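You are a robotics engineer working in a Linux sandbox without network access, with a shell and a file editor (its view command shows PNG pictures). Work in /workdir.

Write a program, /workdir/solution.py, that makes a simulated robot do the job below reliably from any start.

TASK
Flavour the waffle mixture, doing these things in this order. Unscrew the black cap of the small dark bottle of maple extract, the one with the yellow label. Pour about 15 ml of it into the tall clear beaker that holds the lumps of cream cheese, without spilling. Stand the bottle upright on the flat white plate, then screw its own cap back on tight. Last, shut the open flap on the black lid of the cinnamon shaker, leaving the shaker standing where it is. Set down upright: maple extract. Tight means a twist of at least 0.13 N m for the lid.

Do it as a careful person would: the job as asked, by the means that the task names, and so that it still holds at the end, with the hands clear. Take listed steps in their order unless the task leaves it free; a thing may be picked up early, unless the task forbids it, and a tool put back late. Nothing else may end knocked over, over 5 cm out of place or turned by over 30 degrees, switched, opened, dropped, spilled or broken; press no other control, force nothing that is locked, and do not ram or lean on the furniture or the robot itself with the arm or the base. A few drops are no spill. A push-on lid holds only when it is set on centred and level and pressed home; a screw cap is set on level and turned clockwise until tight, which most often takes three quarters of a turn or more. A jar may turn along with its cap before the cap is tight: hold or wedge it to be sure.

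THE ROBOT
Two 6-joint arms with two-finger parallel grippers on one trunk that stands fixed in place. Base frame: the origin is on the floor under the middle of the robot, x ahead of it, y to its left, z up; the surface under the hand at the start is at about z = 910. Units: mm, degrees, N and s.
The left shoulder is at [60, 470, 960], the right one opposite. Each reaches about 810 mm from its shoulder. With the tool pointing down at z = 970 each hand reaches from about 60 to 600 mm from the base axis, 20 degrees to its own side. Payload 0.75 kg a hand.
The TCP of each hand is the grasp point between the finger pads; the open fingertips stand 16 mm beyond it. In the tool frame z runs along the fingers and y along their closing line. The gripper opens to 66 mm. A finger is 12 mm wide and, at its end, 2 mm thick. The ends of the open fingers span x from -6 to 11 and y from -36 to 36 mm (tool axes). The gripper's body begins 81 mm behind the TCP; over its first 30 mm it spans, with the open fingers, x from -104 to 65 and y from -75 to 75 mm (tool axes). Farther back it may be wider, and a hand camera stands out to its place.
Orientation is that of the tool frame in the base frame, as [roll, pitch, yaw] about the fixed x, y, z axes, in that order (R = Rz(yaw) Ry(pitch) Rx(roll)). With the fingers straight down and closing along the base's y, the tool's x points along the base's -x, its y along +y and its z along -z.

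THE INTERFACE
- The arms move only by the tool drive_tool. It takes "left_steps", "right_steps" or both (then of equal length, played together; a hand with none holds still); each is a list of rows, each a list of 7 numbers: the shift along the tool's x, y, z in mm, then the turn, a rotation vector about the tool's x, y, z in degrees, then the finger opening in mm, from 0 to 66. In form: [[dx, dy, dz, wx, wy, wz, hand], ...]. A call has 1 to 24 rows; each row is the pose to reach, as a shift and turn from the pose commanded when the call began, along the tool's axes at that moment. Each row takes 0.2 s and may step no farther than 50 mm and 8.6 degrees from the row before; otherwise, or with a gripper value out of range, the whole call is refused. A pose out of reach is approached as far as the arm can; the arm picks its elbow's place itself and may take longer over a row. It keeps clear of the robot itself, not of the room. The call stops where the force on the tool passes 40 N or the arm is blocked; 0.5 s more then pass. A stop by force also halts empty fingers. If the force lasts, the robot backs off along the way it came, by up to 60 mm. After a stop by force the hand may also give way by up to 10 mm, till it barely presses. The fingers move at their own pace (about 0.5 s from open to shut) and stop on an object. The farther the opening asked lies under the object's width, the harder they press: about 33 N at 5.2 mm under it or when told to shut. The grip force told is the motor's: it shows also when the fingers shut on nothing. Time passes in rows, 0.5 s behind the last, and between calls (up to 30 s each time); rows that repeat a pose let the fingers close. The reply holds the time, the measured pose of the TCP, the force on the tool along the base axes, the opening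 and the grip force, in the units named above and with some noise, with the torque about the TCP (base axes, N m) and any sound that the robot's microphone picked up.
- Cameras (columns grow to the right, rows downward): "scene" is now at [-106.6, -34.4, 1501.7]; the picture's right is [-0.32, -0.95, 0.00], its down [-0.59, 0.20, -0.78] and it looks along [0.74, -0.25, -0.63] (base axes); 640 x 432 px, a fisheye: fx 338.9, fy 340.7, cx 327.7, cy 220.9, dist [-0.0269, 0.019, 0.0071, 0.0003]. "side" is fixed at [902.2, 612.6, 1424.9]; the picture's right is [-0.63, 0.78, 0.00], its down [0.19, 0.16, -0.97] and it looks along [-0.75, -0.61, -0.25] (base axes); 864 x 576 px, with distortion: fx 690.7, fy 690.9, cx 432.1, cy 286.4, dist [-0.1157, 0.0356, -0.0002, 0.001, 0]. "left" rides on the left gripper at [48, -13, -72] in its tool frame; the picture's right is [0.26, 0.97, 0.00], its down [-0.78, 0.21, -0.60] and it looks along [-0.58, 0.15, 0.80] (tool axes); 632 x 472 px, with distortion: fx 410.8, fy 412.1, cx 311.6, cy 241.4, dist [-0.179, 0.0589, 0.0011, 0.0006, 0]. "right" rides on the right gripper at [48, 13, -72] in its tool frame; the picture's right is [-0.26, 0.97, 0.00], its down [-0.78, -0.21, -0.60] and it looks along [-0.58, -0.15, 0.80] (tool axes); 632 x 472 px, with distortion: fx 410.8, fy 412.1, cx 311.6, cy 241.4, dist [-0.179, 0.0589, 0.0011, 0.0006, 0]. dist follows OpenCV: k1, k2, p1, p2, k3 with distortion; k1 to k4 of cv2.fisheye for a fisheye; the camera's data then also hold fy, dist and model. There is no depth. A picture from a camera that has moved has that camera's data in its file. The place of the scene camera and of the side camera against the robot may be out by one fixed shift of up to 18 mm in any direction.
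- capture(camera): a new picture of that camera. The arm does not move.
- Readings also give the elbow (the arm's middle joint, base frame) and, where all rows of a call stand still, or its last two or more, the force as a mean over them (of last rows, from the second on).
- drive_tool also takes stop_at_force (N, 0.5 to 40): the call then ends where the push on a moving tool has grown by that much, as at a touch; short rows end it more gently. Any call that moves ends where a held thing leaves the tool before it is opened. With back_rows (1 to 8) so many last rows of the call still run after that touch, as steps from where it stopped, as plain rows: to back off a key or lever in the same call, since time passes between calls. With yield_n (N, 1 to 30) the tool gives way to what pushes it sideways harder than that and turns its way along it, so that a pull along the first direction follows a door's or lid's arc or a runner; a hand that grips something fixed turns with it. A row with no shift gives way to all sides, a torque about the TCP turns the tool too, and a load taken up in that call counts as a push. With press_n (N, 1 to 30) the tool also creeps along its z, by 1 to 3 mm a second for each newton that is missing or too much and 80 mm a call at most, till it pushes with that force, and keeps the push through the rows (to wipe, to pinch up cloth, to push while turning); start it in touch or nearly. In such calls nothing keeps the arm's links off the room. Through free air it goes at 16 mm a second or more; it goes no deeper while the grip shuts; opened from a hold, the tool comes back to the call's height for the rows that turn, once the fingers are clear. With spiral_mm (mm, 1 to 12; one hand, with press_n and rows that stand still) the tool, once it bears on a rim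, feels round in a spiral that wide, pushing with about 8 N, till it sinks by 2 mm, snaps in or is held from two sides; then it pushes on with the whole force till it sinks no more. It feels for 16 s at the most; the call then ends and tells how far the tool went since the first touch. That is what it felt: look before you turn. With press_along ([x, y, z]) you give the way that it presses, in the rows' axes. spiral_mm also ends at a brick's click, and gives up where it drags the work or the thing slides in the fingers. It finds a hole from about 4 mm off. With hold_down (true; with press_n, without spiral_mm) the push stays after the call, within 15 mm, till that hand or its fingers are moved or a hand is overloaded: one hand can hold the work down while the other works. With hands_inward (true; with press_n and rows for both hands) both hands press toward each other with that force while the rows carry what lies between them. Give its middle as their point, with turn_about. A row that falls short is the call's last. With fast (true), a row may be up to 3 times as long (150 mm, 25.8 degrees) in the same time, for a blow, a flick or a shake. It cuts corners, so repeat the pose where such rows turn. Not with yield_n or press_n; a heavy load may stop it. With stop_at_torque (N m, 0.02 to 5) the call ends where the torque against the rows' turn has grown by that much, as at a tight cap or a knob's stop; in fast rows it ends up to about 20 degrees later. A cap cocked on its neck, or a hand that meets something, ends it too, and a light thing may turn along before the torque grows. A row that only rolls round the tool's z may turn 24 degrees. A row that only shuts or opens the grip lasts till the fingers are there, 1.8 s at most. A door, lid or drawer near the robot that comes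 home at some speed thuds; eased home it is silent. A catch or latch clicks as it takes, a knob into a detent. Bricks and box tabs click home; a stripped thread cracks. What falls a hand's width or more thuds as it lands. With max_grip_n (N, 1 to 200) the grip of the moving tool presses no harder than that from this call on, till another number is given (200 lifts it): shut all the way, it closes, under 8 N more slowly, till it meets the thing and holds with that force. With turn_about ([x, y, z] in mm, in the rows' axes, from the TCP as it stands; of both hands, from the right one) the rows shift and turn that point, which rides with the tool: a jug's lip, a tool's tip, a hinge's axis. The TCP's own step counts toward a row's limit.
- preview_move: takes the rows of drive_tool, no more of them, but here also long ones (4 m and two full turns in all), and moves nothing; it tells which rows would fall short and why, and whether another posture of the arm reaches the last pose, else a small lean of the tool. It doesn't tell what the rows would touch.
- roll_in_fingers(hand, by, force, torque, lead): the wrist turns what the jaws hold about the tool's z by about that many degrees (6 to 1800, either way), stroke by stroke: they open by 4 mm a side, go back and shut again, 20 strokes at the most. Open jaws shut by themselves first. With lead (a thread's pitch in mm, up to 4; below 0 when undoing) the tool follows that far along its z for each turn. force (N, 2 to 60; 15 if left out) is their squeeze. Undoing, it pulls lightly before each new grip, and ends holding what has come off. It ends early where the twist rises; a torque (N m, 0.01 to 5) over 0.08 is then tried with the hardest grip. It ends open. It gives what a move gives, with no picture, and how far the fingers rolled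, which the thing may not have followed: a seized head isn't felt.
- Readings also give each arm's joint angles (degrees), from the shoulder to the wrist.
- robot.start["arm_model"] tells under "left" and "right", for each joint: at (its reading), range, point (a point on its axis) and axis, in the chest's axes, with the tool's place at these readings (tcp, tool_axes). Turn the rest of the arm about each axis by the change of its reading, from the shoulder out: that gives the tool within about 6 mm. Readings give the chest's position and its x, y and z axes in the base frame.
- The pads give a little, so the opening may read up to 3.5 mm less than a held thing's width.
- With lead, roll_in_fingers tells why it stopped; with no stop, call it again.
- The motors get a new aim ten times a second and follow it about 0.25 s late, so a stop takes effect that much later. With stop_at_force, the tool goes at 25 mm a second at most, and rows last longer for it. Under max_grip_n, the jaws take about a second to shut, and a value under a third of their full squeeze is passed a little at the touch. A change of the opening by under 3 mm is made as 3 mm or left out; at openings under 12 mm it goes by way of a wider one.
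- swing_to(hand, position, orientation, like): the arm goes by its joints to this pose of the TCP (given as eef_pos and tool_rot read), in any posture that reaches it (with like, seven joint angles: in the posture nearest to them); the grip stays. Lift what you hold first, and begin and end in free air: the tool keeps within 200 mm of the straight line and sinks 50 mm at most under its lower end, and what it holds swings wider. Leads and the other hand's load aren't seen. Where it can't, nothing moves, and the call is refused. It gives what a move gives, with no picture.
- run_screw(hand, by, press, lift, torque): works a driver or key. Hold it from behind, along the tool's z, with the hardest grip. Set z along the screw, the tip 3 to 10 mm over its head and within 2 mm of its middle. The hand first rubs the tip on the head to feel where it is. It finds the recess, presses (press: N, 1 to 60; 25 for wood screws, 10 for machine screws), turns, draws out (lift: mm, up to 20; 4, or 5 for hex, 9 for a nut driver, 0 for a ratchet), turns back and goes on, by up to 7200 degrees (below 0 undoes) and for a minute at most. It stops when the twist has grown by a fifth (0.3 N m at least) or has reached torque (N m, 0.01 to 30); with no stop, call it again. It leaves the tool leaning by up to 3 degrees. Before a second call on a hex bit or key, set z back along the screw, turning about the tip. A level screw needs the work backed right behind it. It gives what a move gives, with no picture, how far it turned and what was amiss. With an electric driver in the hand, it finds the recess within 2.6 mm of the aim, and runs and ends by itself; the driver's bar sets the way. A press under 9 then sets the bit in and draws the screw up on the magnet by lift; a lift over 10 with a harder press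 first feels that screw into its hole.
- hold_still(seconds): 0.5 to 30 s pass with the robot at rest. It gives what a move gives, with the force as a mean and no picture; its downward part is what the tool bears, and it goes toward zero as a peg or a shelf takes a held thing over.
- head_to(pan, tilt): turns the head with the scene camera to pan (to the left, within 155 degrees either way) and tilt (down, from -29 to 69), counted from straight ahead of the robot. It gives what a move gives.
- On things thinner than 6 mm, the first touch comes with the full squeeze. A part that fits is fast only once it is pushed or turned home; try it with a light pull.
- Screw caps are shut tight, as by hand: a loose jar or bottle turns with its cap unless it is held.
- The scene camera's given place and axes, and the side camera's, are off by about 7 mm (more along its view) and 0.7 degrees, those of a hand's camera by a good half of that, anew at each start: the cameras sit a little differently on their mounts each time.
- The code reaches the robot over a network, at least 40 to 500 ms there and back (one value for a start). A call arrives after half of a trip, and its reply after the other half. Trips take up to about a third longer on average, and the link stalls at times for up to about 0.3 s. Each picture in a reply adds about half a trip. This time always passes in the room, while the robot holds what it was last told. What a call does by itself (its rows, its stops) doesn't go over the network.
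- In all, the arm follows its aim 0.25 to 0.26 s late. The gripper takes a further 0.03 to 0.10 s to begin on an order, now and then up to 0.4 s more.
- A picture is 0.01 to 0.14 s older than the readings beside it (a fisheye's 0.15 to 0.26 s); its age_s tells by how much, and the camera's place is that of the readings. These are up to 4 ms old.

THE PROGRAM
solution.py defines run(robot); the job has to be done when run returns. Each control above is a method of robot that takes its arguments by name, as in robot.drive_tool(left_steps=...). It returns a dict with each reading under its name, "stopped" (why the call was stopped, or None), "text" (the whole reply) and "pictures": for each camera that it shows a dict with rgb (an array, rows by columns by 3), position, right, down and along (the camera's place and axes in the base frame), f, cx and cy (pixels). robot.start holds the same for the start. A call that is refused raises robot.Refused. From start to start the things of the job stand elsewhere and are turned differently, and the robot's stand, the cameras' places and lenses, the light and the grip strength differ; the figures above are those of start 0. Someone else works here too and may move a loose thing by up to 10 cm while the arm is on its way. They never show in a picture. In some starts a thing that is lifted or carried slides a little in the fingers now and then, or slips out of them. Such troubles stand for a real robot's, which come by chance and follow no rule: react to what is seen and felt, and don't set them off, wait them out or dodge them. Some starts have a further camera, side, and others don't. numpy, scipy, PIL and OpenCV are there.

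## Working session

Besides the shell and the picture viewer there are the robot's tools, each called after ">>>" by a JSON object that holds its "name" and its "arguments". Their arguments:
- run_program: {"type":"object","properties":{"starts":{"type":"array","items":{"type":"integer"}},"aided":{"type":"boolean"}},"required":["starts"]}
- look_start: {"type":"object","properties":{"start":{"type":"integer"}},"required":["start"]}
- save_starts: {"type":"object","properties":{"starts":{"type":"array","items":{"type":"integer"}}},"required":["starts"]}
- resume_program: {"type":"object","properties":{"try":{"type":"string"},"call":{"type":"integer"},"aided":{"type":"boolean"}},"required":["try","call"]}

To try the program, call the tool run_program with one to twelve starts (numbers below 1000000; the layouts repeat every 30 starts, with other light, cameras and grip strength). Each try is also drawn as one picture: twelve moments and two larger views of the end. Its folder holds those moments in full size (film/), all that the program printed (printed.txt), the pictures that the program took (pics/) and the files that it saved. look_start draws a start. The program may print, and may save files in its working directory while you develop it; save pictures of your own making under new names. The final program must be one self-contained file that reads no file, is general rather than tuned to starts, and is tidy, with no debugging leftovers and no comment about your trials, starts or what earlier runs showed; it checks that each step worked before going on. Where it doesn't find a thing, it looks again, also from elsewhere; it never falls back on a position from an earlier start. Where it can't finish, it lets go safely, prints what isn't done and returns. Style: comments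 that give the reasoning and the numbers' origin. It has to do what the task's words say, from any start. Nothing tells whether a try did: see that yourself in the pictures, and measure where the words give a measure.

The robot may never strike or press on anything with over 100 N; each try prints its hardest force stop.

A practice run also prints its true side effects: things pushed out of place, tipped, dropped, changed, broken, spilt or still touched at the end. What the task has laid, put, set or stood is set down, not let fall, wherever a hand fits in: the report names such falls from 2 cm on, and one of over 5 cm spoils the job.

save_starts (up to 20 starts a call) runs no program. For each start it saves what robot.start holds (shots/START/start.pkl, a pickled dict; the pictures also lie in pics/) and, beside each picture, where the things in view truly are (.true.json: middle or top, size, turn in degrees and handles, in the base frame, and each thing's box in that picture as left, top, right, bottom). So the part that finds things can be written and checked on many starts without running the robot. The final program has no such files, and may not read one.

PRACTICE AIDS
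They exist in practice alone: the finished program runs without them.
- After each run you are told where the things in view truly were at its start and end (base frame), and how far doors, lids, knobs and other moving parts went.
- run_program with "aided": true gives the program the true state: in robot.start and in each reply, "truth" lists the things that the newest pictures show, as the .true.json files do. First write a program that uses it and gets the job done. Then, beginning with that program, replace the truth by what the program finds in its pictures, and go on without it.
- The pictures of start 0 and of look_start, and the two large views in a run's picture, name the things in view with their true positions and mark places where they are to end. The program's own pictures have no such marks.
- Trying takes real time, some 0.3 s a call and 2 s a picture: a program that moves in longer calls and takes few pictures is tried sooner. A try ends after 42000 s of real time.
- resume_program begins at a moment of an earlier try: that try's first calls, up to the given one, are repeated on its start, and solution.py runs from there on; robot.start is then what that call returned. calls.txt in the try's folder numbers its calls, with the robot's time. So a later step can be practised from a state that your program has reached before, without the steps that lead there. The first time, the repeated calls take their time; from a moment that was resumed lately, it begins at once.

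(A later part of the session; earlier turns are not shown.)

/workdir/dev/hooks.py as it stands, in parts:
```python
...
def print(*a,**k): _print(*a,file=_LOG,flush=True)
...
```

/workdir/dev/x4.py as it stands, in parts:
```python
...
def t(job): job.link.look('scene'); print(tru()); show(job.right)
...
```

>>> {"name": "run_program", "arguments": {"starts": [168,34,35,36,37,43,44,47,50,51,53,59], "aided": true}}

```text
start 168: the program ran to its end; ended at 98 s after 64 calls; force stops 0; side effects: extract is still touched; picture: runs/077_start168/film.png
truly, at the start (base frame, mm): maple extract bottle middle [278.0, -71.0, 955.0], turned 92.0 degrees; mixing beaker middle [416.0, 4.0, 1005.0], turned -69.0 degrees; side plate middle [379.0, -323.0, 920.0], turned -84.0 degrees; cinnamon shaker flap middle [379.0, 180.0, 1055.0], turned to 88.0 degrees (shut 0.0, open 110.0); tongs middle [514.0, -431.0, 925.0], turned -90.0 degrees; cinnamon shaker cap middle [380.0, 180.0, 1029.0], turned -90.0 degrees; cereal bowl middle [564.0, 377.0, 962.0], turned -90.0 degrees; blender beater disc middle [575.0, -517.0, 940.0], turned to -0.0 degrees (shut 0.0, open 360.0); cinnamon shaker middle [380.0, 180.0, 972.0], turned -90.0 degrees; stick blender middle [575.0, -341.0, 940.0], turned -90.0 degrees; blender button middle [575.0, -232.0, 969.0], slid to -0.0 (shut 0.0, open 3.0); lid middle [278.0, -71.0, 995.0], turned 92.0 degrees
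truly, at the end (base frame, mm): maple extract bottle middle [113.0, -39.0, 1014.0], turned 115.0 degrees; mixing beaker middle [416.0, 4.0, 1005.0], turned -69.0 degrees; side plate middle [379.0, -323.0, 920.0], turned -84.0 degrees; cinnamon shaker flap middle [379.0, 180.0, 1055.0], turned to 88.0 degrees (shut 0.0, open 110.0); lid middle [409.0, -622.0, 919.0], turned 175.0 degrees; blender beater disc middle [575.0, -517.0, 940.0], turned to -0.0 degrees (shut 0.0, open 360.0); tongs middle [514.0, -431.0, 925.0], turned -90.0 degrees; paper towel middle [640.0, -638.0, 911.0], its own corners [[503.0, -568.0, 911.0], [508.0, -718.0, 911.0], [777.0, -708.0, 911.0], [772.0, -558.0, 911.0]], 100% lying open; right gadget drawer middle [447.0, -699.0, 758.0], slid to 0.0 (shut 0.0, open 360.0); cream cheese slice middle [403.0, -1.0, 971.0]; cream cheese lump middle [415.0, 8.0, 939.0]; cinnamon shaker middle [380.0, 180.0, 972.0], turned -90.0 degrees; cinnamon shaker cap middle [380.0, 180.0, 1029.0], turned -90.0 degrees; stick blender middle [575.0, -341.0, 940.0], turned -90.0 degrees; sweetener bottle cap middle [518.0, -15.0, 917.0], turned -90.0 degrees; left gadget drawer middle [447.0, -293.0, 758.0], slid to 0.0 (shut 0.0, open 360.0)
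truly, parts that move: cinnamon shaker flap turns from 0 (shut) to 110 (open) degrees: 88 at the start, 88 to 88 on the way, 88 at the end; blender beater disc turns from 0 (shut) to 360 (open) degrees: -0 at the start, -0 to -0 on the way, -0 at the end; blender button slides from 0 (shut) to 3 (open) mm: -0 at the start, -0 to -0 on the way, -0 at the end; cutlery drawer slides from 0 (shut) to 360 (open) mm: 0 at the start, 0 to 0 on the way, 0 at the end; left gadget drawer slides from 0 (shut) to 360 (open) mm: 0 at the start, 0 to 0 on the way, 0 at the end; right gadget drawer slides from 0 (shut) to 360 (open) mm: 0 at the start, 0 to 0 on the way, 0 at the end

start 34: the program ran to its end; ended at 125 s after 96 calls; force stops 0; side effects: extract is still touched; picture: runs/077_start34/film.png
truly, at the start (base frame, mm): maple extract bottle middle [296.0, -269.0, 955.0], turned 83.0 degrees; mixing beaker middle [340.0, -63.0, 1005.0], turned -180.0 degrees; side plate middle [345.0, -424.0, 920.0], turned -66.0 degrees; cinnamon shaker flap middle [379.0, 130.0, 1055.0], turned to 88.0 degrees (shut 0.0, open 110.0); lid middle [296.0, -269.0, 995.0], turned 83.0 degrees; tongs middle [514.0, -481.0, 925.0], turned -90.0 degrees; cereal bowl middle [564.0, 327.0, 962.0], turned -90.0 degrees; cinnamon shaker cap middle [380.0, 130.0, 1029.0], turned -90.0 degrees; stick blender middle [575.0, -391.0, 940.0], turned -90.0 degrees; blender button middle [575.0, -282.0, 969.0], slid to -0.0 (shut 0.0, open 3.0); cinnamon shaker middle [380.0, 130.0, 972.0], turned -90.0 degrees; left gadget drawer middle [447.0, -343.0, 758.0], slid to 0.0 (shut 0.0, open 360.0)
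truly, at the end (base frame, mm): maple extract bottle middle [111.0, -33.0, 1041.0], turned 36.0 degrees; mixing beaker middle [340.0, -63.0, 1005.0], turned -180.0 degrees; side plate middle [345.0, -424.0, 920.0], turned -66.0 degrees; cinnamon shaker flap middle [379.0, 130.0, 1055.0], turned to 88.0 degrees (shut 0.0, open 110.0); lid middle [393.0, -666.0, 919.0], turned 75.0 degrees; cream cheese slice middle [340.0, -49.0, 971.0]; tongs middle [514.0, -481.0, 925.0], turned -90.0 degrees; cream cheese lump middle [344.0, -63.0, 939.0]; paper towel middle [640.0, -688.0, 911.0], its own corners [[503.0, -618.0, 911.0], [508.0, -768.0, 911.0], [777.0, -758.0, 911.0], [772.0, -608.0, 911.0]], 100% lying open; right gadget drawer middle [447.0, -749.0, 758.0], slid to 0.0 (shut 0.0, open 360.0); cinnamon shaker cap middle [380.0, 130.0, 1029.0], turned -90.0 degrees; cinnamon shaker middle [380.0, 130.0, 972.0], turned -90.0 degrees; stick blender middle [575.0, -391.0, 940.0], turned -90.0 degrees; left gadget drawer middle [447.0, -343.0, 758.0], slid to 0.0 (shut 0.0, open 360.0); sweetener bottle cap middle [518.0, -65.0, 917.0], turned -90.0 degrees; blender button middle [575.0, -282.0, 969.0], slid to -0.0 (shut 0.0, open 3.0)
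truly, parts that move: cinnamon shaker flap turns from 0 (shut) to 110 (open) degrees: 88 at the start, 88 to 88 on the way, 88 at the end; blender button slides from 0 (shut) to 3 (open) mm: -0 at the start, -0 to -0 on the way, -0 at the end; left gadget drawer slides from 0 (shut) to 360 (open) mm: 0 at the start, 0 to 0 on the way, 0 at the end; cutlery drawer slides from 0 (shut) to 360 (open) mm: 0 at the start, 0 to 0 on the way, 0 at the end; right gadget drawer slides from 0 (shut) to 360 (open) mm: 0 at the start, 0 to 0 on the way, 0 at the end

start 35: the program ran to its end; ended at 132 s after 100 calls; force stops 0; side effects: extract is still touched; picture: runs/077_start35/film.png
truly, at the start (base frame, mm): maple extract bottle middle [349.0, -127.0, 955.0], turned -50.0 degrees; mixing beaker middle [424.0, 46.0, 1005.0], turned -7.0 degrees; side plate middle [327.0, -289.0, 920.0], turned -146.0 degrees; cinnamon shaker flap middle [379.0, 180.0, 1055.0], turned to 88.0 degrees (shut 0.0, open 110.0); tongs middle [514.0, -431.0, 925.0], turned -90.0 degrees; cinnamon shaker cap middle [380.0, 180.0, 1029.0], turned -90.0 degrees; cereal bowl middle [564.0, 377.0, 962.0], turned -90.0 degrees; cinnamon shaker middle [380.0, 180.0, 972.0], turned -90.0 degrees; lid middle [349.0, -127.0, 995.0], turned -50.0 degrees; stick blender middle [575.0, -341.0, 940.0], turned -90.0 degrees; blender button middle [575.0, -232.0, 969.0], slid to -0.0 (shut 0.0, open 3.0)
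truly, at the end (base frame, mm): maple extract bottle middle [117.0, -38.0, 1027.0], turned -152.0 degrees; mixing beaker middle [424.0, 46.0, 1005.0], turned -7.0 degrees; side plate middle [327.0, -289.0, 920.0], turned -146.0 degrees; cinnamon shaker flap middle [379.0, 180.0, 1055.0], turned to 88.0 degrees (shut 0.0, open 110.0); lid middle [418.0, -627.0, 919.0], turned -124.0 degrees; tongs middle [514.0, -431.0, 925.0], turned -90.0 degrees; paper towel middle [640.0, -638.0, 911.0], its own corners [[503.0, -568.0, 911.0], [508.0, -718.0, 911.0], [777.0, -708.0, 911.0], [772.0, -558.0, 911.0]], 100% lying open; right gadget drawer middle [447.0, -699.0, 758.0], slid to 0.0 (shut 0.0, open 360.0); cream cheese slice middle [422.0, 31.0, 971.0]; cream cheese lump middle [420.0, 46.0, 939.0]; cinnamon shaker middle [380.0, 180.0, 972.0], turned -90.0 degrees; cinnamon shaker cap middle [380.0, 180.0, 1029.0], turned -90.0 degrees; stick blender middle [575.0, -341.0, 940.0], turned -90.0 degrees; sweetener bottle cap middle [518.0, -15.0, 917.0], turned -90.0 degrees; left gadget drawer middle [447.0, -293.0, 758.0], slid to 0.0 (shut 0.0, open 360.0); blender button middle [575.0, -232.0, 969.0], slid to -0.0 (shut 0.0, open 3.0)
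truly, parts that move: cinnamon shaker flap turns from 0 (shut) to 110 (open) degrees: 88 at the start, 88 to 88 on the way, 88 at the end; blender button slides from 0 (shut) to 3 (open) mm: -0 at the start, -0 to -0 on the way, -0 at the end; left gadget drawer slides from 0 (shut) to 360 (open) mm: 0 at the start, 0 to 0 on the way, 0 at the end; cutlery drawer slides from 0 (shut) to 360 (open) mm: 0 at the start, 0 to 0 on the way, 0 at the end; right gadget drawer slides from 0 (shut) to 360 (open) mm: 0 at the start, 0 to 0 on the way, 0 at the end; blender beater disc turns from 0 (shut) to 360 (open) degrees: -0 at the start, -0 to -0 on the way, -0 at the end

start 36: the program ran to its end; ended at 119 s after 89 calls; force stops 0; side effects: extract is still touched; picture: runs/077_start36/film.png
truly, at the start (base frame, mm): maple extract bottle middle [355.0, -183.0, 955.0], turned -11.0 degrees; mixing beaker middle [326.0, 47.0, 1005.0], turned -166.0 degrees; side plate middle [390.0, -313.0, 920.0], turned 90.0 degrees; cinnamon shaker flap middle [379.0, 180.0, 1055.0], turned to 88.0 degrees (shut 0.0, open 110.0); tongs middle [514.0, -431.0, 925.0], turned -90.0 degrees; cinnamon shaker cap middle [380.0, 180.0, 1029.0], turned -90.0 degrees; lid middle [355.0, -183.0, 995.0], turned -11.0 degrees; cereal bowl middle [564.0, 377.0, 962.0], turned -90.0 degrees; cinnamon shaker middle [380.0, 180.0, 972.0], turned -90.0 degrees; stick blender middle [575.0, -341.0, 940.0], turned -90.0 degrees; blender button middle [575.0, -232.0, 969.0], slid to -0.0 (shut 0.0, open 3.0)
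truly, at the end (base frame, mm): maple extract bottle middle [122.0, -33.0, 1038.0], turned -62.0 degrees; mixing beaker middle [326.0, 47.0, 1005.0], turned -166.0 degrees; side plate middle [390.0, -316.0, 920.0], turned 91.0 degrees; cinnamon shaker flap middle [379.0, 180.0, 1055.0], turned to 88.0 degrees (shut 0.0, open 110.0); lid middle [418.0, -627.0, 919.0], turned 89.0 degrees; cream cheese slice middle [323.0, 61.0, 971.0]; cream cheese lump middle [330.0, 48.0, 939.0]; tongs middle [514.0, -431.0, 925.0], turned -90.0 degrees; paper towel middle [640.0, -638.0, 911.0], its own corners [[503.0, -568.0, 911.0], [508.0, -718.0, 911.0], [777.0, -708.0, 911.0], [772.0, -558.0, 911.0]], 100% lying open; right gadget drawer middle [447.0, -699.0, 758.0], slid to 0.0 (shut 0.0, open 360.0); cinnamon shaker cap middle [380.0, 180.0, 1029.0], turned -90.0 degrees; cinnamon shaker middle [380.0, 180.0, 972.0], turned -90.0 degrees; stick blender middle [575.0, -341.0, 940.0], turned -90.0 degrees; sweetener bottle cap middle [518.0, -15.0, 917.0], turned -90.0 degrees; left gadget drawer middle [447.0, -293.0, 758.0], slid to 0.0 (shut 0.0, open 360.0); blender button middle [575.0, -232.0, 969.0], slid to -0.0 (shut 0.0, open 3.0)
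truly, parts that move: cinnamon shaker flap turns from 0 (shut) to 110 (open) degrees: 88 at the start, 88 to 88 on the way, 88 at the end; blender button slides from 0 (shut) to 3 (open) mm: -0 at the start, -0 to -0 on the way, -0 at the end; left gadget drawer slides from 0 (shut) to 360 (open) mm: 0 at the start, 0 to 0 on the way, 0 at the end; cutlery drawer slides from 0 (shut) to 360 (open) mm: 0 at the start, 0 to 0 on the way, 0 at the end; right gadget drawer slides from 0 (shut) to 360 (open) mm: 0 at the start, 0 to 0 on the way, 0 at the end

start 37: the program ran to its end; ended at 143 s after 88 calls; force stops 0; side effects: extract is still touched; picture: runs/077_start37/film.png
truly, at the start (base frame, mm): maple extract bottle middle [374.0, -193.0, 955.0], turned -5.0 degrees; mixing beaker middle [416.0, 36.0, 1005.0], turned 116.0 degrees; side plate middle [329.0, -374.0, 920.0], turned 100.0 degrees; cinnamon shaker flap middle [379.0, 180.0, 1055.0], turned to 88.0 degrees (shut 0.0, open 110.0); tongs middle [514.0, -431.0, 925.0], turned -90.0 degrees; cinnamon shaker cap middle [380.0, 180.0, 1029.0], turned -90.0 degrees; lid middle [374.0, -193.0, 995.0], turned -5.0 degrees; cereal bowl middle [564.0, 377.0, 962.0], turned -90.0 degrees; cinnamon shaker middle [380.0, 180.0, 972.0], turned -90.0 degrees; stick blender middle [575.0, -341.0, 940.0], turned -90.0 degrees; blender button middle [575.0, -232.0, 969.0], slid to -0.0 (shut 0.0, open 3.0)
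truly, at the end (base frame, mm): maple extract bottle middle [114.0, -34.0, 1030.0], turned -53.0 degrees; mixing beaker middle [416.0, 36.0, 1005.0], turned 116.0 degrees; side plate middle [329.0, -374.0, 920.0], turned 100.0 degrees; cinnamon shaker flap middle [379.0, 180.0, 1055.0], turned to 88.0 degrees (shut 0.0, open 110.0); lid middle [412.0, -626.0, 922.0], turned 57.0 degrees; tongs middle [514.0, -431.0, 925.0], turned -90.0 degrees; paper towel middle [640.0, -638.0, 911.0], its own corners [[503.0, -568.0, 911.0], [508.0, -718.0, 911.0], [777.0, -708.0, 911.0], [772.0, -558.0, 911.0]], 100% lying open; right gadget drawer middle [447.0, -699.0, 758.0], slid to 0.0 (shut 0.0, open 360.0); cream cheese lump middle [418.0, 33.0, 939.0]; cream cheese slice middle [429.0, 42.0, 971.0]; cinnamon shaker middle [380.0, 180.0, 972.0], turned -90.0 degrees; cinnamon shaker cap middle [380.0, 180.0, 1029.0], turned -90.0 degrees; stick blender middle [575.0, -341.0, 940.0], turned -90.0 degrees; sweetener bottle cap middle [518.0, -15.0, 917.0], turned -90.0 degrees; left gadget drawer middle [447.0, -293.0, 758.0], slid to 0.0 (shut 0.0, open 360.0); blender button middle [575.0, -232.0, 969.0], slid to -0.0 (shut 0.0, open 3.0)
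truly, parts that move: cinnamon shaker flap turns from 0 (shut) to 110 (open) degrees: 88 at the start, 88 to 88 on the way, 88 at the end; blender button slides from 0 (shut) to 3 (open) mm: -0 at the start, -0 to -0 on the way, -0 at the end; left gadget drawer slides from 0 (shut) to 360 (open) mm: 0 at the start, 0 to 0 on the way, 0 at the end; cutlery drawer slides from 0 (shut) to 360 (open) mm: 0 at the start, 0 to 0 on the way, 0 at the end; right gadget drawer slides from 0 (shut) to 360 (open) mm: 0 at the start, 0 to 0 on the way, 0 at the end; blender beater disc turns from 0 (shut) to 360 (open) degrees: -0 at the start, -0 to -0 on the way, -0 at the end

start 43: the program ran to its end; ended at 125 s after 88 calls; force stops 0; side effects: extract is still touched; picture: runs/077_start43/film.png
truly, at the start (base frame, mm): maple extract bottle middle [299.0, -184.0, 955.0], turned 91.0 degrees; mixing beaker middle [370.0, -47.0, 1005.0], turned -70.0 degrees; side plate middle [347.0, -331.0, 920.0], turned 28.0 degrees; cinnamon shaker flap middle [379.0, 130.0, 1055.0], turned to 88.0 degrees (shut 0.0, open 110.0); tongs middle [514.0, -481.0, 925.0], turned -90.0 degrees; lid middle [299.0, -184.0, 995.0], turned 91.0 degrees; cereal bowl middle [564.0, 327.0, 962.0], turned -90.0 degrees; cinnamon shaker cap middle [380.0, 130.0, 1029.0], turned -90.0 degrees; stick blender middle [575.0, -391.0, 940.0], turned -90.0 degrees; blender button middle [575.0, -282.0, 969.0], slid to -0.0 (shut 0.0, open 3.0); cinnamon shaker middle [380.0, 130.0, 972.0], turned -90.0 degrees; left gadget drawer middle [447.0, -343.0, 758.0], slid to 0.0 (shut 0.0, open 360.0)
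truly, at the end (base frame, mm): maple extract bottle middle [118.0, -42.0, 1032.0], turned 79.0 degrees; mixing beaker middle [370.0, -47.0, 1005.0], turned -70.0 degrees; side plate middle [347.0, -331.0, 920.0], turned 28.0 degrees; cinnamon shaker flap middle [379.0, 130.0, 1055.0], turned to 88.0 degrees (shut 0.0, open 110.0); lid middle [380.0, -682.0, 919.0], turned 18.0 degrees; cream cheese slice middle [357.0, -51.0, 971.0]; cream cheese lump middle [369.0, -43.0, 939.0]; tongs middle [514.0, -481.0, 925.0], turned -90.0 degrees; right gadget drawer middle [447.0, -749.0, 758.0], slid to 0.0 (shut 0.0, open 360.0); paper towel middle [640.0, -688.0, 911.0], its own corners [[503.0, -618.0, 911.0], [508.0, -768.0, 911.0], [777.0, -758.0, 911.0], [772.0, -608.0, 911.0]], 100% lying open; cinnamon shaker middle [380.0, 130.0, 972.0], turned -90.0 degrees; cinnamon shaker cap middle [380.0, 130.0, 1029.0], turned -90.0 degrees; sweetener bottle cap middle [518.0, -65.0, 917.0], turned -90.0 degrees; stick blender middle [575.0, -391.0, 940.0], turned -90.0 degrees; left gadget drawer middle [447.0, -343.0, 758.0], slid to 0.0 (shut 0.0, open 360.0); cutlery drawer middle [446.0, 115.0, 758.0], slid to 0.0 (shut 0.0, open 360.0)
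truly, parts that move: cinnamon shaker flap turns from 0 (shut) to 110 (open) degrees: 88 at the start, 88 to 88 on the way, 88 at the end; blender button slides from 0 (shut) to 3 (open) mm: -0 at the start, -0 to -0 on the way, -0 at the end; left gadget drawer slides from 0 (shut) to 360 (open) mm: 0 at the start, 0 to 0 on the way, 0 at the end; cutlery drawer slides from 0 (shut) to 360 (open) mm: 0 at the start, 0 to 0 on the way, 0 at the end; right gadget drawer slides from 0 (shut) to 360 (open) mm: 0 at the start, 0 to 0 on the way, 0 at the end

start 44: the program ran to its end; ended at 120 s after 100 calls; force stops 0; side effects: extract is still touched; picture: runs/077_start44/film.png
truly, at the start (base frame, mm): maple extract bottle middle [419.0, -144.0, 955.0], turned -23.0 degrees; mixing beaker middle [382.0, 33.0, 1005.0], turned -138.0 degrees; side plate middle [400.0, -334.0, 920.0], turned -30.0 degrees; cinnamon shaker flap middle [429.0, 180.0, 1055.0], turned to 88.0 degrees (shut 0.0, open 110.0); cinnamon shaker cap middle [430.0, 180.0, 1029.0], turned -90.0 degrees; tongs middle [564.0, -431.0, 925.0], turned -90.0 degrees; cinnamon shaker middle [430.0, 180.0, 972.0], turned -90.0 degrees; lid middle [419.0, -144.0, 995.0], turned -23.0 degrees; cereal bowl middle [614.0, 377.0, 962.0], turned -90.0 degrees; stick blender middle [625.0, -341.0, 940.0], turned -90.0 degrees; blender button middle [625.0, -232.0, 969.0], slid to -0.0 (shut 0.0, open 3.0)
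truly, at the end (base frame, mm): maple extract bottle middle [115.0, -32.0, 1040.0], turned -72.0 degrees; mixing beaker middle [382.0, 33.0, 1005.0], turned -138.0 degrees; side plate middle [400.0, -334.0, 920.0], turned -30.0 degrees; cinnamon shaker flap middle [429.0, 180.0, 1055.0], turned to 88.0 degrees (shut 0.0, open 110.0); lid middle [439.0, -569.0, 919.0], turned 18.0 degrees; tongs middle [564.0, -431.0, 925.0], turned -90.0 degrees; cream cheese slice middle [373.0, 44.0, 971.0]; paper towel middle [690.0, -638.0, 911.0], its own corners [[553.0, -568.0, 911.0], [558.0, -718.0, 911.0], [827.0, -708.0, 911.0], [822.0, -558.0, 911.0]], 100% lying open; cream cheese lump middle [385.0, 36.0, 939.0]; right gadget drawer middle [497.0, -699.0, 758.0], slid to 0.0 (shut 0.0, open 360.0); stick blender middle [625.0, -341.0, 940.0], turned -90.0 degrees; cinnamon shaker middle [430.0, 180.0, 972.0], turned -90.0 degrees; cinnamon shaker cap middle [430.0, 180.0, 1029.0], turned -90.0 degrees; left gadget drawer middle [497.0, -293.0, 758.0], slid to 0.0 (shut 0.0, open 360.0); blender button middle [625.0, -232.0, 969.0], slid to -0.0 (shut 0.0, open 3.0)
truly, parts that move: cinnamon shaker flap turns from 0 (shut) to 110 (open) degrees: 88 at the start, 88 to 88 on the way, 88 at the end; blender button slides from 0 (shut) to 3 (open) mm: -0 at the start, -0 to -0 on the way, -0 at the end; left gadget drawer slides from 0 (shut) to 360 (open) mm: 0 at the start, 0 to 0 on the way, 0 at the end; right gadget drawer slides from 0 (shut) to 360 (open) mm: 0 at the start, 0 to 0 on the way, 0 at the end

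start 47: the program ran to its end; ended at 97 s after 62 calls; force stops 0; side effects: extract/cap on the floor; extract is still touched; extract/cap was dropped, not set down; picture: runs/077_start47/film.png
truly, at the start (base frame, mm): maple extract bottle middle [313.0, -133.0, 955.0], turned 116.0 degrees; mixing beaker middle [428.0, -2.0, 1005.0], turned -163.0 degrees; side plate middle [434.0, -389.0, 920.0], turned -98.0 degrees; cinnamon shaker flap middle [429.0, 130.0, 1055.0], turned to 88.0 degrees (shut 0.0, open 110.0); tongs middle [564.0, -481.0, 925.0], turned -90.0 degrees; lid middle [313.0, -133.0, 995.0], turned 116.0 degrees; cinnamon shaker cap middle [430.0, 130.0, 1029.0], turned -90.0 degrees; cereal bowl middle [614.0, 327.0, 962.0], turned -90.0 degrees; cinnamon shaker middle [430.0, 130.0, 972.0], turned -90.0 degrees; stick blender middle [625.0, -391.0, 940.0], turned -90.0 degrees; blender button middle [625.0, -282.0, 969.0], slid to -0.0 (shut 0.0, open 3.0)
truly, at the end (base frame, mm): maple extract bottle middle [106.0, -34.0, 1030.0], turned 17.0 degrees; mixing beaker middle [428.0, -2.0, 1005.0], turned -163.0 degrees; side plate middle [434.0, -389.0, 920.0], turned -98.0 degrees; cinnamon shaker flap middle [429.0, 130.0, 1055.0], turned to 88.0 degrees (shut 0.0, open 110.0); blender button middle [625.0, -282.0, 969.0], slid to -0.0 (shut 0.0, open 3.0); stick blender middle [625.0, -391.0, 940.0], turned -90.0 degrees; sweetener bottle cap middle [568.0, -65.0, 917.0], turned -90.0 degrees; tongs middle [564.0, -481.0, 925.0], turned -90.0 degrees; cream cheese slice middle [424.0, 12.0, 971.0]; cream cheese lump middle [432.0, -1.0, 939.0]; left gadget drawer middle [497.0, -343.0, 758.0], slid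 to 0.0 (shut 0.0, open 360.0); blender cord middle [745.0, -263.0, 931.0]; cinnamon shaker middle [430.0, 130.0, 972.0], turned -90.0 degrees; cinnamon shaker cap middle [430.0, 130.0, 1029.0], turned -90.0 degrees; berry cup middle [753.0, -105.0, 938.0], turned -90.0 degrees; amber sweetener bottle middle [699.0, 44.0, 976.0], turned -90.0 degrees
truly, parts that move: cinnamon shaker flap turns from 0 (shut) to 110 (open) degrees: 88 at the start, 88 to 88 on the way, 88 at the end; blender button slides from 0 (shut) to 3 (open) mm: -0 at the start, -0 to -0 on the way, -0 at the end; left gadget drawer slides from 0 (shut) to 360 (open) mm: 0 at the start, 0 to 0 on the way, 0 at the end; cutlery drawer slides from 0 (shut) to 360 (open) mm: 0 at the start, 0 to 0 on the way, 0 at the end
(f"cannot find the {name} again")
<run_path>.Trouble: cannot find the cap again

start 50: the program ran to its end; ended at 139 s after 96 calls; force stops 0; side effects: extract is still touched; picture: runs/077_start50/film.png
truly, at the start (base frame, mm): maple extract bottle middle [415.0, -137.0, 955.0], turned 50.0 degrees; mixing beaker middle [383.0, 33.0, 1005.0], turned 106.0 degrees; side plate middle [354.0, -367.0, 920.0], turned -158.0 degrees; cinnamon shaker flap middle [379.0, 180.0, 1055.0], turned to 88.0 degrees (shut 0.0, open 110.0); tongs middle [514.0, -431.0, 925.0], turned -90.0 degrees; cinnamon shaker cap middle [380.0, 180.0, 1029.0], turned -90.0 degrees; cereal bowl middle [564.0, 377.0, 962.0], turned -90.0 degrees; cinnamon shaker middle [380.0, 180.0, 972.0], turned -90.0 degrees; lid middle [415.0, -137.0, 995.0], turned 50.0 degrees; stick blender middle [575.0, -341.0, 940.0], turned -90.0 degrees; blender button middle [575.0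, -232.0, 969.0], slid to -0.0 (shut 0.0, open 3.0)
truly, at the end (base frame, mm): maple extract bottle middle [116.0, -37.0, 1042.0], turned -1.0 degrees; mixing beaker middle [383.0, 33.0, 1005.0], turned 106.0 degrees; side plate middle [354.0, -367.0, 920.0], turned -158.0 degrees; cinnamon shaker flap middle [379.0, 180.0, 1055.0], turned to 88.0 degrees (shut 0.0, open 110.0); lid middle [406.0, -635.0, 919.0], turned -15.0 degrees; tongs middle [514.0, -431.0, 925.0], turned -90.0 degrees; paper towel middle [640.0, -638.0, 911.0], its own corners [[503.0, -568.0, 911.0], [508.0, -718.0, 911.0], [777.0, -708.0, 911.0], [772.0, -558.0, 911.0]], 100% lying open; right gadget drawer middle [447.0, -699.0, 758.0], slid to 0.0 (shut 0.0, open 360.0); cream cheese lump middle [384.0, 29.0, 939.0]; cream cheese slice middle [397.0, 36.0, 971.0]; cinnamon shaker cap middle [380.0, 180.0, 1029.0], turned -90.0 degrees; cinnamon shaker middle [380.0, 180.0, 972.0], turned -90.0 degrees; stick blender middle [575.0, -341.0, 940.0], turned -90.0 degrees; sweetener bottle cap middle [518.0, -15.0, 917.0], turned -90.0 degrees; left gadget drawer middle [447.0, -293.0, 758.0], slid to 0.0 (shut 0.0, open 360.0); blender button middle [575.0, -232.0, 969.0], slid to -0.0 (shut 0.0, open 3.0)
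truly, parts that move: cinnamon shaker flap turns from 0 (shut) to 110 (open) degrees: 88 at the start, 88 to 88 on the way, 88 at the end; blender button slides from 0 (shut) to 3 (open) mm: -0 at the start, -0 to -0 on the way, -0 at the end; left gadget drawer slides from 0 (shut) to 360 (open) mm: 0 at the start, 0 to 0 on the way, 0 at the end; cutlery drawer slides from 0 (shut) to 360 (open) mm: 0 at the start, 0 to 0 on the way, 0 at the end; right gadget drawer slides from 0 (shut) to 360 (open) mm: 0 at the start, 0 to 0 on the way, 0 at the end

start 51: the program ran to its end; ended at 136 s after 93 calls; force stops 0; side effects: extract is still touched; picture: runs/077_start51/film.png
truly, at the start (base frame, mm): maple extract bottle middle [415.0, -130.0, 955.0], turned -16.0 degrees; mixing beaker middle [433.0, 71.0, 1005.0], turned 98.0 degrees; side plate middle [402.0, -390.0, 920.0], turned -146.0 degrees; cinnamon shaker flap middle [429.0, 180.0, 1055.0], turned to 88.0 degrees (shut 0.0, open 110.0); cinnamon shaker cap middle [430.0, 180.0, 1029.0], turned -90.0 degrees; tongs middle [564.0, -431.0, 925.0], turned -90.0 degrees; cinnamon shaker middle [430.0, 180.0, 972.0], turned -90.0 degrees; cereal bowl middle [614.0, 377.0, 962.0], turned -90.0 degrees; lid middle [415.0, -130.0, 995.0], turned -16.0 degrees; stick blender middle [625.0, -341.0, 940.0], turned -90.0 degrees; blender button middle [625.0, -232.0, 969.0], slid to -0.0 (shut 0.0, open 3.0)
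truly, at the end (base frame, mm): maple extract bottle middle [123.0, -33.0, 1035.0], turned -67.0 degrees; mixing beaker middle [433.0, 71.0, 1005.0], turned 98.0 degrees; side plate middle [402.0, -390.0, 920.0], turned -146.0 degrees; cinnamon shaker flap middle [429.0, 180.0, 1055.0], turned to 88.0 degrees (shut 0.0, open 110.0); lid middle [429.0, -602.0, 919.0], turned 83.0 degrees; tongs middle [564.0, -431.0, 925.0], turned -90.0 degrees; right gadget drawer middle [497.0, -699.0, 758.0], slid to 0.0 (shut 0.0, open 360.0); paper towel middle [690.0, -638.0, 911.0], its own corners [[553.0, -568.0, 911.0], [558.0, -718.0, 911.0], [827.0, -708.0, 911.0], [822.0, -558.0, 911.0]], 100% lying open; cream cheese lump middle [434.0, 67.0, 939.0]; cream cheese slice middle [448.0, 73.0, 971.0]; cinnamon shaker middle [430.0, 180.0, 972.0], turned -90.0 degrees; cinnamon shaker cap middle [430.0, 180.0, 1029.0], turned -90.0 degrees; stick blender middle [625.0, -341.0, 940.0], turned -90.0 degrees; left gadget drawer middle [497.0, -293.0, 758.0], slid to 0.0 (shut 0.0, open 360.0); blender button middle [625.0, -232.0, 969.0], slid to -0.0 (shut 0.0, open 3.0)
truly, parts that move: cinnamon shaker flap turns from 0 (shut) to 110 (open) degrees: 88 at the start, 88 to 88 on the way, 88 at the end; blender button slides from 0 (shut) to 3 (open) mm: -0 at the start, -0 to -0 on the way, -0 at the end; left gadget drawer slides from 0 (shut) to 360 (open) mm: 0 at the start, 0 to 0 on the way, 0 at the end; right gadget drawer slides from 0 (shut) to 360 (open) mm: 0 at the start, 0 to 0 on the way, 0 at the end

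start 53: the program ran to its end; ended at 144 s after 99 calls; force stops 0; side effects: extract is still touched; picture: runs/077_start53/film.png
truly, at the start (base frame, mm): maple extract bottle middle [395.0, -147.0, 955.0], turned 108.0 degrees; mixing beaker middle [382.0, 47.0, 1005.0], turned -60.0 degrees; side plate middle [334.0, -384.0, 920.0], turned 163.0 degrees; cinnamon shaker flap middle [379.0, 180.0, 1055.0], turned to 88.0 degrees (shut 0.0, open 110.0); tongs middle [514.0, -431.0, 925.0], turned -90.0 degrees; cinnamon shaker cap middle [380.0, 180.0, 1029.0], turned -90.0 degrees; cereal bowl middle [564.0, 377.0, 962.0], turned -90.0 degrees; cinnamon shaker middle [380.0, 180.0, 972.0], turned -90.0 degrees; lid middle [395.0, -147.0, 995.0], turned 108.0 degrees; stick blender middle [575.0, -341.0, 940.0], turned -90.0 degrees; blender button middle [575.0, -232.0, 969.0], slid to -0.0 (shut 0.0, open 3.0)
truly, at the end (base frame, mm): maple extract bottle middle [97.0, -25.0, 1042.0], turned 60.0 degrees; mixing beaker middle [382.0, 47.0, 1005.0], turned -60.0 degrees; side plate middle [334.0, -384.0, 920.0], turned 163.0 degrees; cinnamon shaker flap middle [379.0, 180.0, 1055.0], turned to 88.0 degrees (shut 0.0, open 110.0); lid middle [414.0, -620.0, 919.0], turned 148.0 degrees; tongs middle [514.0, -431.0, 925.0], turned -90.0 degrees; paper towel middle [640.0, -638.0, 911.0], its own corners [[503.0, -568.0, 911.0], [508.0, -718.0, 911.0], [777.0, -708.0, 911.0], [772.0, -558.0, 911.0]], 100% lying open; right gadget drawer middle [447.0, -699.0, 758.0], slid to 0.0 (shut 0.0, open 360.0); cream cheese slice middle [369.0, 40.0, 971.0]; cream cheese lump middle [380.0, 50.0, 939.0]; cinnamon shaker cap middle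 [380.0, 180.0, 1029.0], turned -90.0 degrees; cinnamon shaker middle [380.0, 180.0, 972.0], turned -90.0 degrees; stick blender middle [575.0, -341.0, 940.0], turned -90.0 degrees; left gadget drawer middle [447.0, -293.0, 758.0], slid to 0.0 (shut 0.0, open 360.0); blender button middle [575.0, -232.0, 969.0], slid to -0.0 (shut 0.0, open 3.0); sweetener bottle cap middle [518.0, -15.0, 917.0], turned -90.0 degrees
truly, parts that move: cinnamon shaker flap turns from 0 (shut) to 110 (open) degrees: 88 at the start, 88 to 88 on the way, 88 at the end; blender button slides from 0 (shut) to 3 (open) mm: -0 at the start, -0 to -0 on the way, -0 at the end; left gadget drawer slides from 0 (shut) to 360 (open) mm: 0 at the start, 0 to 0 on the way, 0 at the end; cutlery drawer slides from 0 (shut) to 360 (open) mm: 0 at the start, 0 to 0 on the way, 0 at the end; right gadget drawer slides from 0 (shut) to 360 (open) mm: 0 at the start, 0 to 0 on the way, 0 at the end

start 59: the program ran to its end; ended at 218 s after 163 calls; force stops 0; side effects: extract is still touched; picture: runs/077_start59/film.png
truly, at the start (base frame, mm): maple extract bottle middle [464.0, -146.0, 955.0], turned -146.0 degrees; mixing beaker middle [345.0, 57.0, 1005.0], turned -170.0 degrees; side plate middle [365.0, -314.0, 920.0], turned 179.0 degrees; cinnamon shaker flap middle [379.0, 180.0, 1055.0], turned to 88.0 degrees (shut 0.0, open 110.0); tongs middle [514.0, -431.0, 925.0], turned -90.0 degrees; cinnamon shaker cap middle [380.0, 180.0, 1029.0], turned -90.0 degrees; cereal bowl middle [564.0, 377.0, 962.0], turned -90.0 degrees; cinnamon shaker middle [380.0, 180.0, 972.0], turned -90.0 degrees; lid middle [464.0, -146.0, 995.0], turned -146.0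 degrees; stick blender middle [575.0, -341.0, 940.0], turned -90.0 degrees; blender button middle [575.0, -232.0, 969.0], slid to -0.0 (shut 0.0, open 3.0); cream cheese slice middle [343.0, 72.0, 971.0]
truly, at the end (base frame, mm): maple extract bottle middle [114.0, -34.0, 1035.0], turned 176.0 degrees; mixing beaker middle [345.0, 57.0, 1005.0], turned -170.0 degrees; side plate middle [365.0, -314.0, 920.0], turned 179.0 degrees; cinnamon shaker flap middle [379.0, 180.0, 1055.0], turned to 88.0 degrees (shut 0.0, open 110.0); lid middle [415.0, -627.0, 919.0], turned -55.0 degrees; tongs middle [514.0, -431.0, 925.0], turned -90.0 degrees; paper towel middle [640.0, -638.0, 911.0], its own corners [[503.0, -568.0, 911.0], [508.0, -718.0, 911.0], [777.0, -708.0, 911.0], [772.0, -558.0, 911.0]], 100% lying open; cream cheese slice middle [343.0, 72.0, 971.0]; cream cheese lump middle [349.0, 58.0, 939.0]; right gadget drawer middle [447.0, -699.0, 758.0], slid to 0.0 (shut 0.0, open 360.0); cinnamon shaker cap middle [380.0, 180.0, 1029.0], turned -90.0 degrees; cinnamon shaker middle [380.0, 180.0, 972.0], turned -90.0 degrees; stick blender middle [575.0, -341.0, 940.0], turned -90.0 degrees; sweetener bottle cap middle [518.0, -15.0, 917.0], turned -90.0 degrees; left gadget drawer middle [447.0, -293.0, 758.0], slid to 0.0 (shut 0.0, open 360.0); blender button middle [575.0, -232.0, 969.0], slid to -0.0 (shut 0.0, open 3.0)
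truly, parts that move: cinnamon shaker flap turns from 0 (shut) to 110 (open) degrees: 88 at the start, 88 to 88 on the way, 88 at the end; blender button slides from 0 (shut) to 3 (open) mm: -0 at the start, -0 to -0 on the way, -0 at the end; left gadget drawer slides from 0 (shut) to 360 (open) mm: 0 at the start, 0 to 0 on the way, 0 at the end; cutlery drawer slides from 0 (shut) to 360 (open) mm: 0 at the start, 0 to 0 on the way, 0 at the end; right gadget drawer slides from 0 (shut) to 360 (open) mm: 0 at the start, 0 to 0 on the way, 0 at the end; blender beater disc turns from 0 (shut) to 360 (open) degrees: -0 at the start, -0 to -0 on the way, -0 at the end
```

```bash
cd /workdir; for d in runs/077_*; do echo "$d"; grep -E "SLIP|RECOVER|barest|STOP|FAIL|heard|CAP [0-9]" $d/log.txt | sed -E 's/ +/ /g; s/ d \[.*//; s/find \(([0-9]+), .right.\) CAP/f\1/' | cut -c1-110 | tr '\n' ';' | cut -c1-640; echo; done
```

```text
runs/077_start168

runs/077_start34
 > 60 heard: thud;SLIP 62 [ 366.8 -585.9 1048.7] lid [357.0, -552.0, 919.0] y124.0 t0 | rel 88;RECOVER 62 [ 366.8 -585.9 1048.7]; f65 0.10 [ 357.1 -558. 911.7]; f67 0.31 [ 351.6 -550.4 908.4]; f69 0.76 [ 352.3 -549.2 909.1]; f71 0.78 [ 349.4 -551.8 910.4]; barest -45 lid [357.0, -552.0, 919.0] y124.0 t0 | rel 88; f73 0.74 [ 350.1 -553.4 910.7];RECOVERED 96 [ 386.9 -665.9 910. ] lid [393.0, -666.0, 919.0] y75.0 t0 | rel 39;

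runs/077_start35
 > 62 heard: thud;SLIP 64 [ 415. -617.6 1012.6] lid [443.0, -577.0, 919.0] y-86.0 t0 | rel 66;RECOVER 64 [ 415. -617.6 1012.6]; f67 0.01 [ 395.6 -604. 898. ]; f69 0.71 [ 430.6 -571.5 909.5]; f71 0.78 [ 432.2 -572.2 910.8]; barest -30 lid [443.0, -577.0, 919.0] y-86.0 t0 | rel 66; f76 0.69 [ 433.1 -572. 911.5];RECOVERED 100 [ 408.8 -619.8 910. ] lid [418.0, -627.0, 919.0] y-124.0 t0 | rel 28;

runs/077_start36
 > 53 heard: thud;SLIP 55 [ 419.4 -239.5 1076.8] lid [411.0, -209.0, 919.0] y151.0 t0 | rel -147;RECOVER 55 [ 419.4 -239.5 1076.8]; f58 0.07 [ 418.4 -217.6 906.3]; f60 0.65 [ 398. -208.5 912.3]; f62 0.71 [ 398.5 -208.6 909.9]; barest 0 lid [411.0, -209.0, 919.0] y151.0 t0 | rel -147; f64 0.65 [ 399.5 -208. 910.4];RECOVERED 89 [ 411.9 -620.9 910. ] lid [418.0, -627.0, 919.0] y89.0 t0 | rel 151;

runs/077_start37
SLIP 49 [ 455.7 -520.8 1033.5] lid [453.0, -469.0, 922.0] y81.0 t90 | rel 134;RECOVER 49 [ 455.7 -520.8 1033.5]; f52 0.05 [ 474.4 -520.7 896.5]; f54 0.19 [ 591.3 -515.2 923.6]; f56 0.48 [ 438.4 -473.4 917.8]; f59 0.61 [ 433.4 -465. 892.8]; f61 0.50 [ 444.6 -471. 911.8]; barest 0 lid [453.0, -469.0, 922.0] y81.0 t90 | rel 134; f64 0.55 [ 445.7 -472.3 910.7];RECOVERED 88 [ 405.1 -626.8 910. ] lid [412.0, -626.0, 922.0] y57.0 t90 | rel 110;

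runs/077_start43
 > 48 heard: thud;SLIP 50 [ 324.8 -425.1 1072. ] lid [310.0, -351.0, 925.0] y93.0 t180 | rel 14;RECOVER 50 [ 324.8 -425.1 1072. ]; f53 0.15 [ 345.7 -416.6 921.8]; f55 0.37 [ 303.3 -340.7 917.4]; f57 0.38 [ 230. -510.4 903.1]; f60 0.85 [ 305.1 -340.4 915.7]; f62 0.79 [ 304.9 -343.4 916.5]; barest -15 lid [310.0, -351.0, 925.0] y93.0 t180 | rel 14; f64 0.74 [ 305.6 -344.6 917. ];RECOVERED 88 [ 382.4 -670.8 910. ] lid [380.0, -682.0, 919.0] y18.0 t180 | rel -61;

runs/077_start44
 > 64 heard: thud;SLIP 66 [ 451.7 -503. 1027.8] lid [470.0, -461.0, 919.0] y35.0 t0 | rel 107;RECOVER 66 [ 451.7 -503. 1027.8]; f69 0.09 [ 452. -472.9 918.6]; f71 0.81 [ 457.8 -463.4 912.2]; f73 0.79 [ 458.5 -464.1 911.5]; barest 0 lid [470.0, -461.0, 919.0] y35.0 t0 | rel 107; f75 0.77 [ 458.9 -464.3 912. ];RECOVERED 100 [ 427.9 -571.8 910. ] lid [439.0, -569.0, 919.0] y18.0 t0 | rel 90;

runs/077_start47
 > 47 heard: thud, thud; > 48 heard: thud, thud, thud;SLIP 49 [ 430.6 -272.5 1064.7] lid [362.0, -163.0, 1077.0] y-115.0 t4 | rel -132;RECOVER 49 [ 430.6 -272.5 1064.7]; f52 0.01 [ 420.4 -270.5 898.4]; f54 0.11 [ 478.4 -310.1 905.9]; f56 0.11 [ 496. -326.2 895.8]; f59 0.11 [ 408. -308.3 897.9];FAIL park_cap [('park_cap', 1313), ('_rc2', 1983), ('recover_cap', 1549), ('see_cap', 1509), ('seek', 1504)] <;

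runs/077_start50
 > 55 heard: thud;SLIP 57 [ 462. -479.5 1039.4] lid [462.0, -364.0, 1055.0] y154.0 t1 | rel 155;RECOVER 57 [ 462. -479.5 1039.4]; f60 0.04 [ 484.2 -469.1 903. ]; f62 0.12 [ 574.1 -517. 896.4]; f64 0.28 [ 341.3 -456.2 898.4]; f67 0.76 [ 449.7 -388.6 908.2]; f69 0.71 [ 451.6 -390.9 909.3]; barest 30 lid [462.0, -364.0, 1055.0] y154.0 t1 | rel 155; f72 0.66 [ 451.9 -390.5 910.1];RECOVERED 96 [ 406. -626.6 910. ] lid [406.0, -635.0, 919.0] y-15.0 t180 | rel -14;

runs/077_start51
 > 57 heard: thud;SLIP 59 [ 428.9 -265.1 1070.5] lid [418.0, -226.0, 919.0] y122.0 t0 | rel -171;RECOVER 59 [ 428.9 -265.1 1070.5]; f62 0.03 [ 423.4 -243.8 922.3]; f64 0.74 [ 407.9 -227.5 912.1]; f66 0.79 [ 407.9 -228.7 911.2]; barest 15 lid [418.0, -226.0, 919.0] y122.0 t0 | rel -171; f68 0.76 [ 408.2 -228.4 911.3];RECOVERED 93 [ 419.4 -600.4 910. ] lid [429.0, -602.0, 919.0] y83.0 t0 | rel 150;

runs/077_start53
 > 57 heard: thud;SLIP 59 [ 370.8 -174.8 1090.2] lid [314.0, -160.0, 919.0] y-140.0 t180 | rel 160;RECOVER 59 [ 370.8 -174.8 1090.2]; f62 0.02 [ 360.2 -163. 910.3]; f64 0.02 [ 436.2 -188.6 898. ]; f66 0.79 [ 317. -180. 910.4]; f68 0.68 [ 321.7 -178.5 906.2]; barest 0 lid [314.0, -160.0, 919.0] y-140.0 t180 | rel 160; f71 0.75 [ 321.1 -179. 913. ];RECOVERED 99 [ 406.8 -632.3 910. ] lid [414.0, -620.0, 919.0] y148.0 t180 | rel 88;

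runs/077_start59
 STOP 15 stopped in row 4 (right hand): the held thing left the tool; the commanded pose is now the measured o;SLIP 116 [ 408.7 -626.6 1005.6] lid [378.0, -583.0, 919.0] y-38.0 t180 | rel 146;RECOVER 116 [ 408.7 -626.6 1005.6]; f119 0.01 [ 383.2 -619.6 898.3]; f121 0.08 [ 469.2 -549.5 905.2]; f123 0.79 [ 373.7 -580. 909.5]; f125 0.78 [ 372.1 -583. 910.1]; barest -15 lid [378.0, -583.0, 919.0] y-38.0 t180 | rel 146; f128 0.78 [ 372.4 -583.7 910.4];RECOVERED 163 [ 409. -626.7 910. ] lid [415.0, -627.0, 919.0] y-55.0 t180 | rel 129;
```

```bash
cd /workdir; cat > solution.py <<'E'
def run(robot):
    r=robot.capture(camera="right")
    print(r["right_eef_pos"],r["right_finger_gap"],r["right_grip_force"],[(t["name"],t["centre"],t.get("tilt")) for t in r.get("truth",[])][:3])
E
```

```text
(no output)
```

>>> {"name": "resume_program", "arguments": {"try": "076_start168", "call": 61, "aided": true}}

```text
start 168: the program crashed; ended at 84 s after 1 calls; force stops 0; side effects: extract is still touched; extract/cap is still touched; picture: runs/078_start168/film.png
truly, at the start (base frame, mm): maple extract bottle middle [278.0, -71.0, 955.0], turned 92.0 degrees; mixing beaker middle [416.0, 4.0, 1005.0], turned -69.0 degrees; side plate middle [379.0, -323.0, 920.0], turned -84.0 degrees; cinnamon shaker flap middle [379.0, 180.0, 1055.0], turned to 88.0 degrees (shut 0.0, open 110.0); tongs middle [514.0, -431.0, 925.0], turned -90.0 degrees; cinnamon shaker cap middle [380.0, 180.0, 1029.0], turned -90.0 degrees; cereal bowl middle [564.0, 377.0, 962.0], turned -90.0 degrees; blender beater disc middle [575.0, -517.0, 940.0], turned to -0.0 degrees (shut 0.0, open 360.0); cinnamon shaker middle [380.0, 180.0, 972.0], turned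 -90.0 degrees; stick blender middle [575.0, -341.0, 940.0], turned -90.0 degrees; blender button middle [575.0, -232.0, 969.0], slid to -0.0 (shut 0.0, open 3.0); lid middle [278.0, -71.0, 995.0], turned 92.0 degrees
truly, at the end (base frame, mm): maple extract bottle middle [108.0, -44.0, 1043.0], turned 112.0 degrees; mixing beaker middle [416.0, 4.0, 1005.0], turned -69.0 degrees; side plate middle [379.0, -323.0, 920.0], turned -84.0 degrees; cinnamon shaker flap middle [379.0, 180.0, 1055.0], turned to 88.0 degrees (shut 0.0, open 110.0); lid middle [105.0, -45.0, 1135.0], turned 48.0 degrees; cream cheese slice middle [403.0, -1.0, 971.0]; cream cheese lump middle [415.0, 8.0, 939.0]; cinnamon shaker cap middle [380.0, 180.0, 1029.0], turned -90.0 degrees; cinnamon shaker middle [380.0, 180.0, 972.0], turned -90.0 degrees; sweetener bottle cap middle [518.0, -15.0, 917.0], turned -90.0 degrees
truly, parts that move: cinnamon shaker flap turns from 0 (shut) to 110 (open) degrees: 88 at the start, 88 to 88 on the way, 88 at the end; blender beater disc turns from 0 (shut) to 360 (open) degrees: -0 at the start, -0 to -0 on the way, -0 at the end; blender button slides from 0 (shut) to 3 (open) mm: -0 at the start, -0 to -0 on the way, -0 at the end; cutlery drawer slides from 0 (shut) to 360 (open) mm: 0 at the start, 0 to 0 on the way, 0 at the end; left gadget drawer slides from 0 (shut) to 360 (open) mm: 0 at the start, 0 to 0 on the way, 0 at the end
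Traceback (most recent call last):
  File "solution.py", line 3, in run
    print(r["right_eef_pos"],r["right_finger_gap"],r["right_grip_force"],[(t["name"],t["centre"],t.get("tilt")) for t in r.get("truth",[])][:3])
          ~^^^^^^^^^^^^^^^^^
KeyError: 'right_eef_pos'
```

```bash
cd /workdir; ls runs/078_start168/pics | tail -4; python3 - <<'E'
import cv2,glob,numpy as np
f=sorted(glob.glob('runs/078_start168/pics/*_right.png'))[-1]
im=cv2.imread(f); cv2.imwrite('m1.png',(255*(im/255.)**.6).astype(np.uint8))
E
```

```text
076_right.json
076_right.png
```

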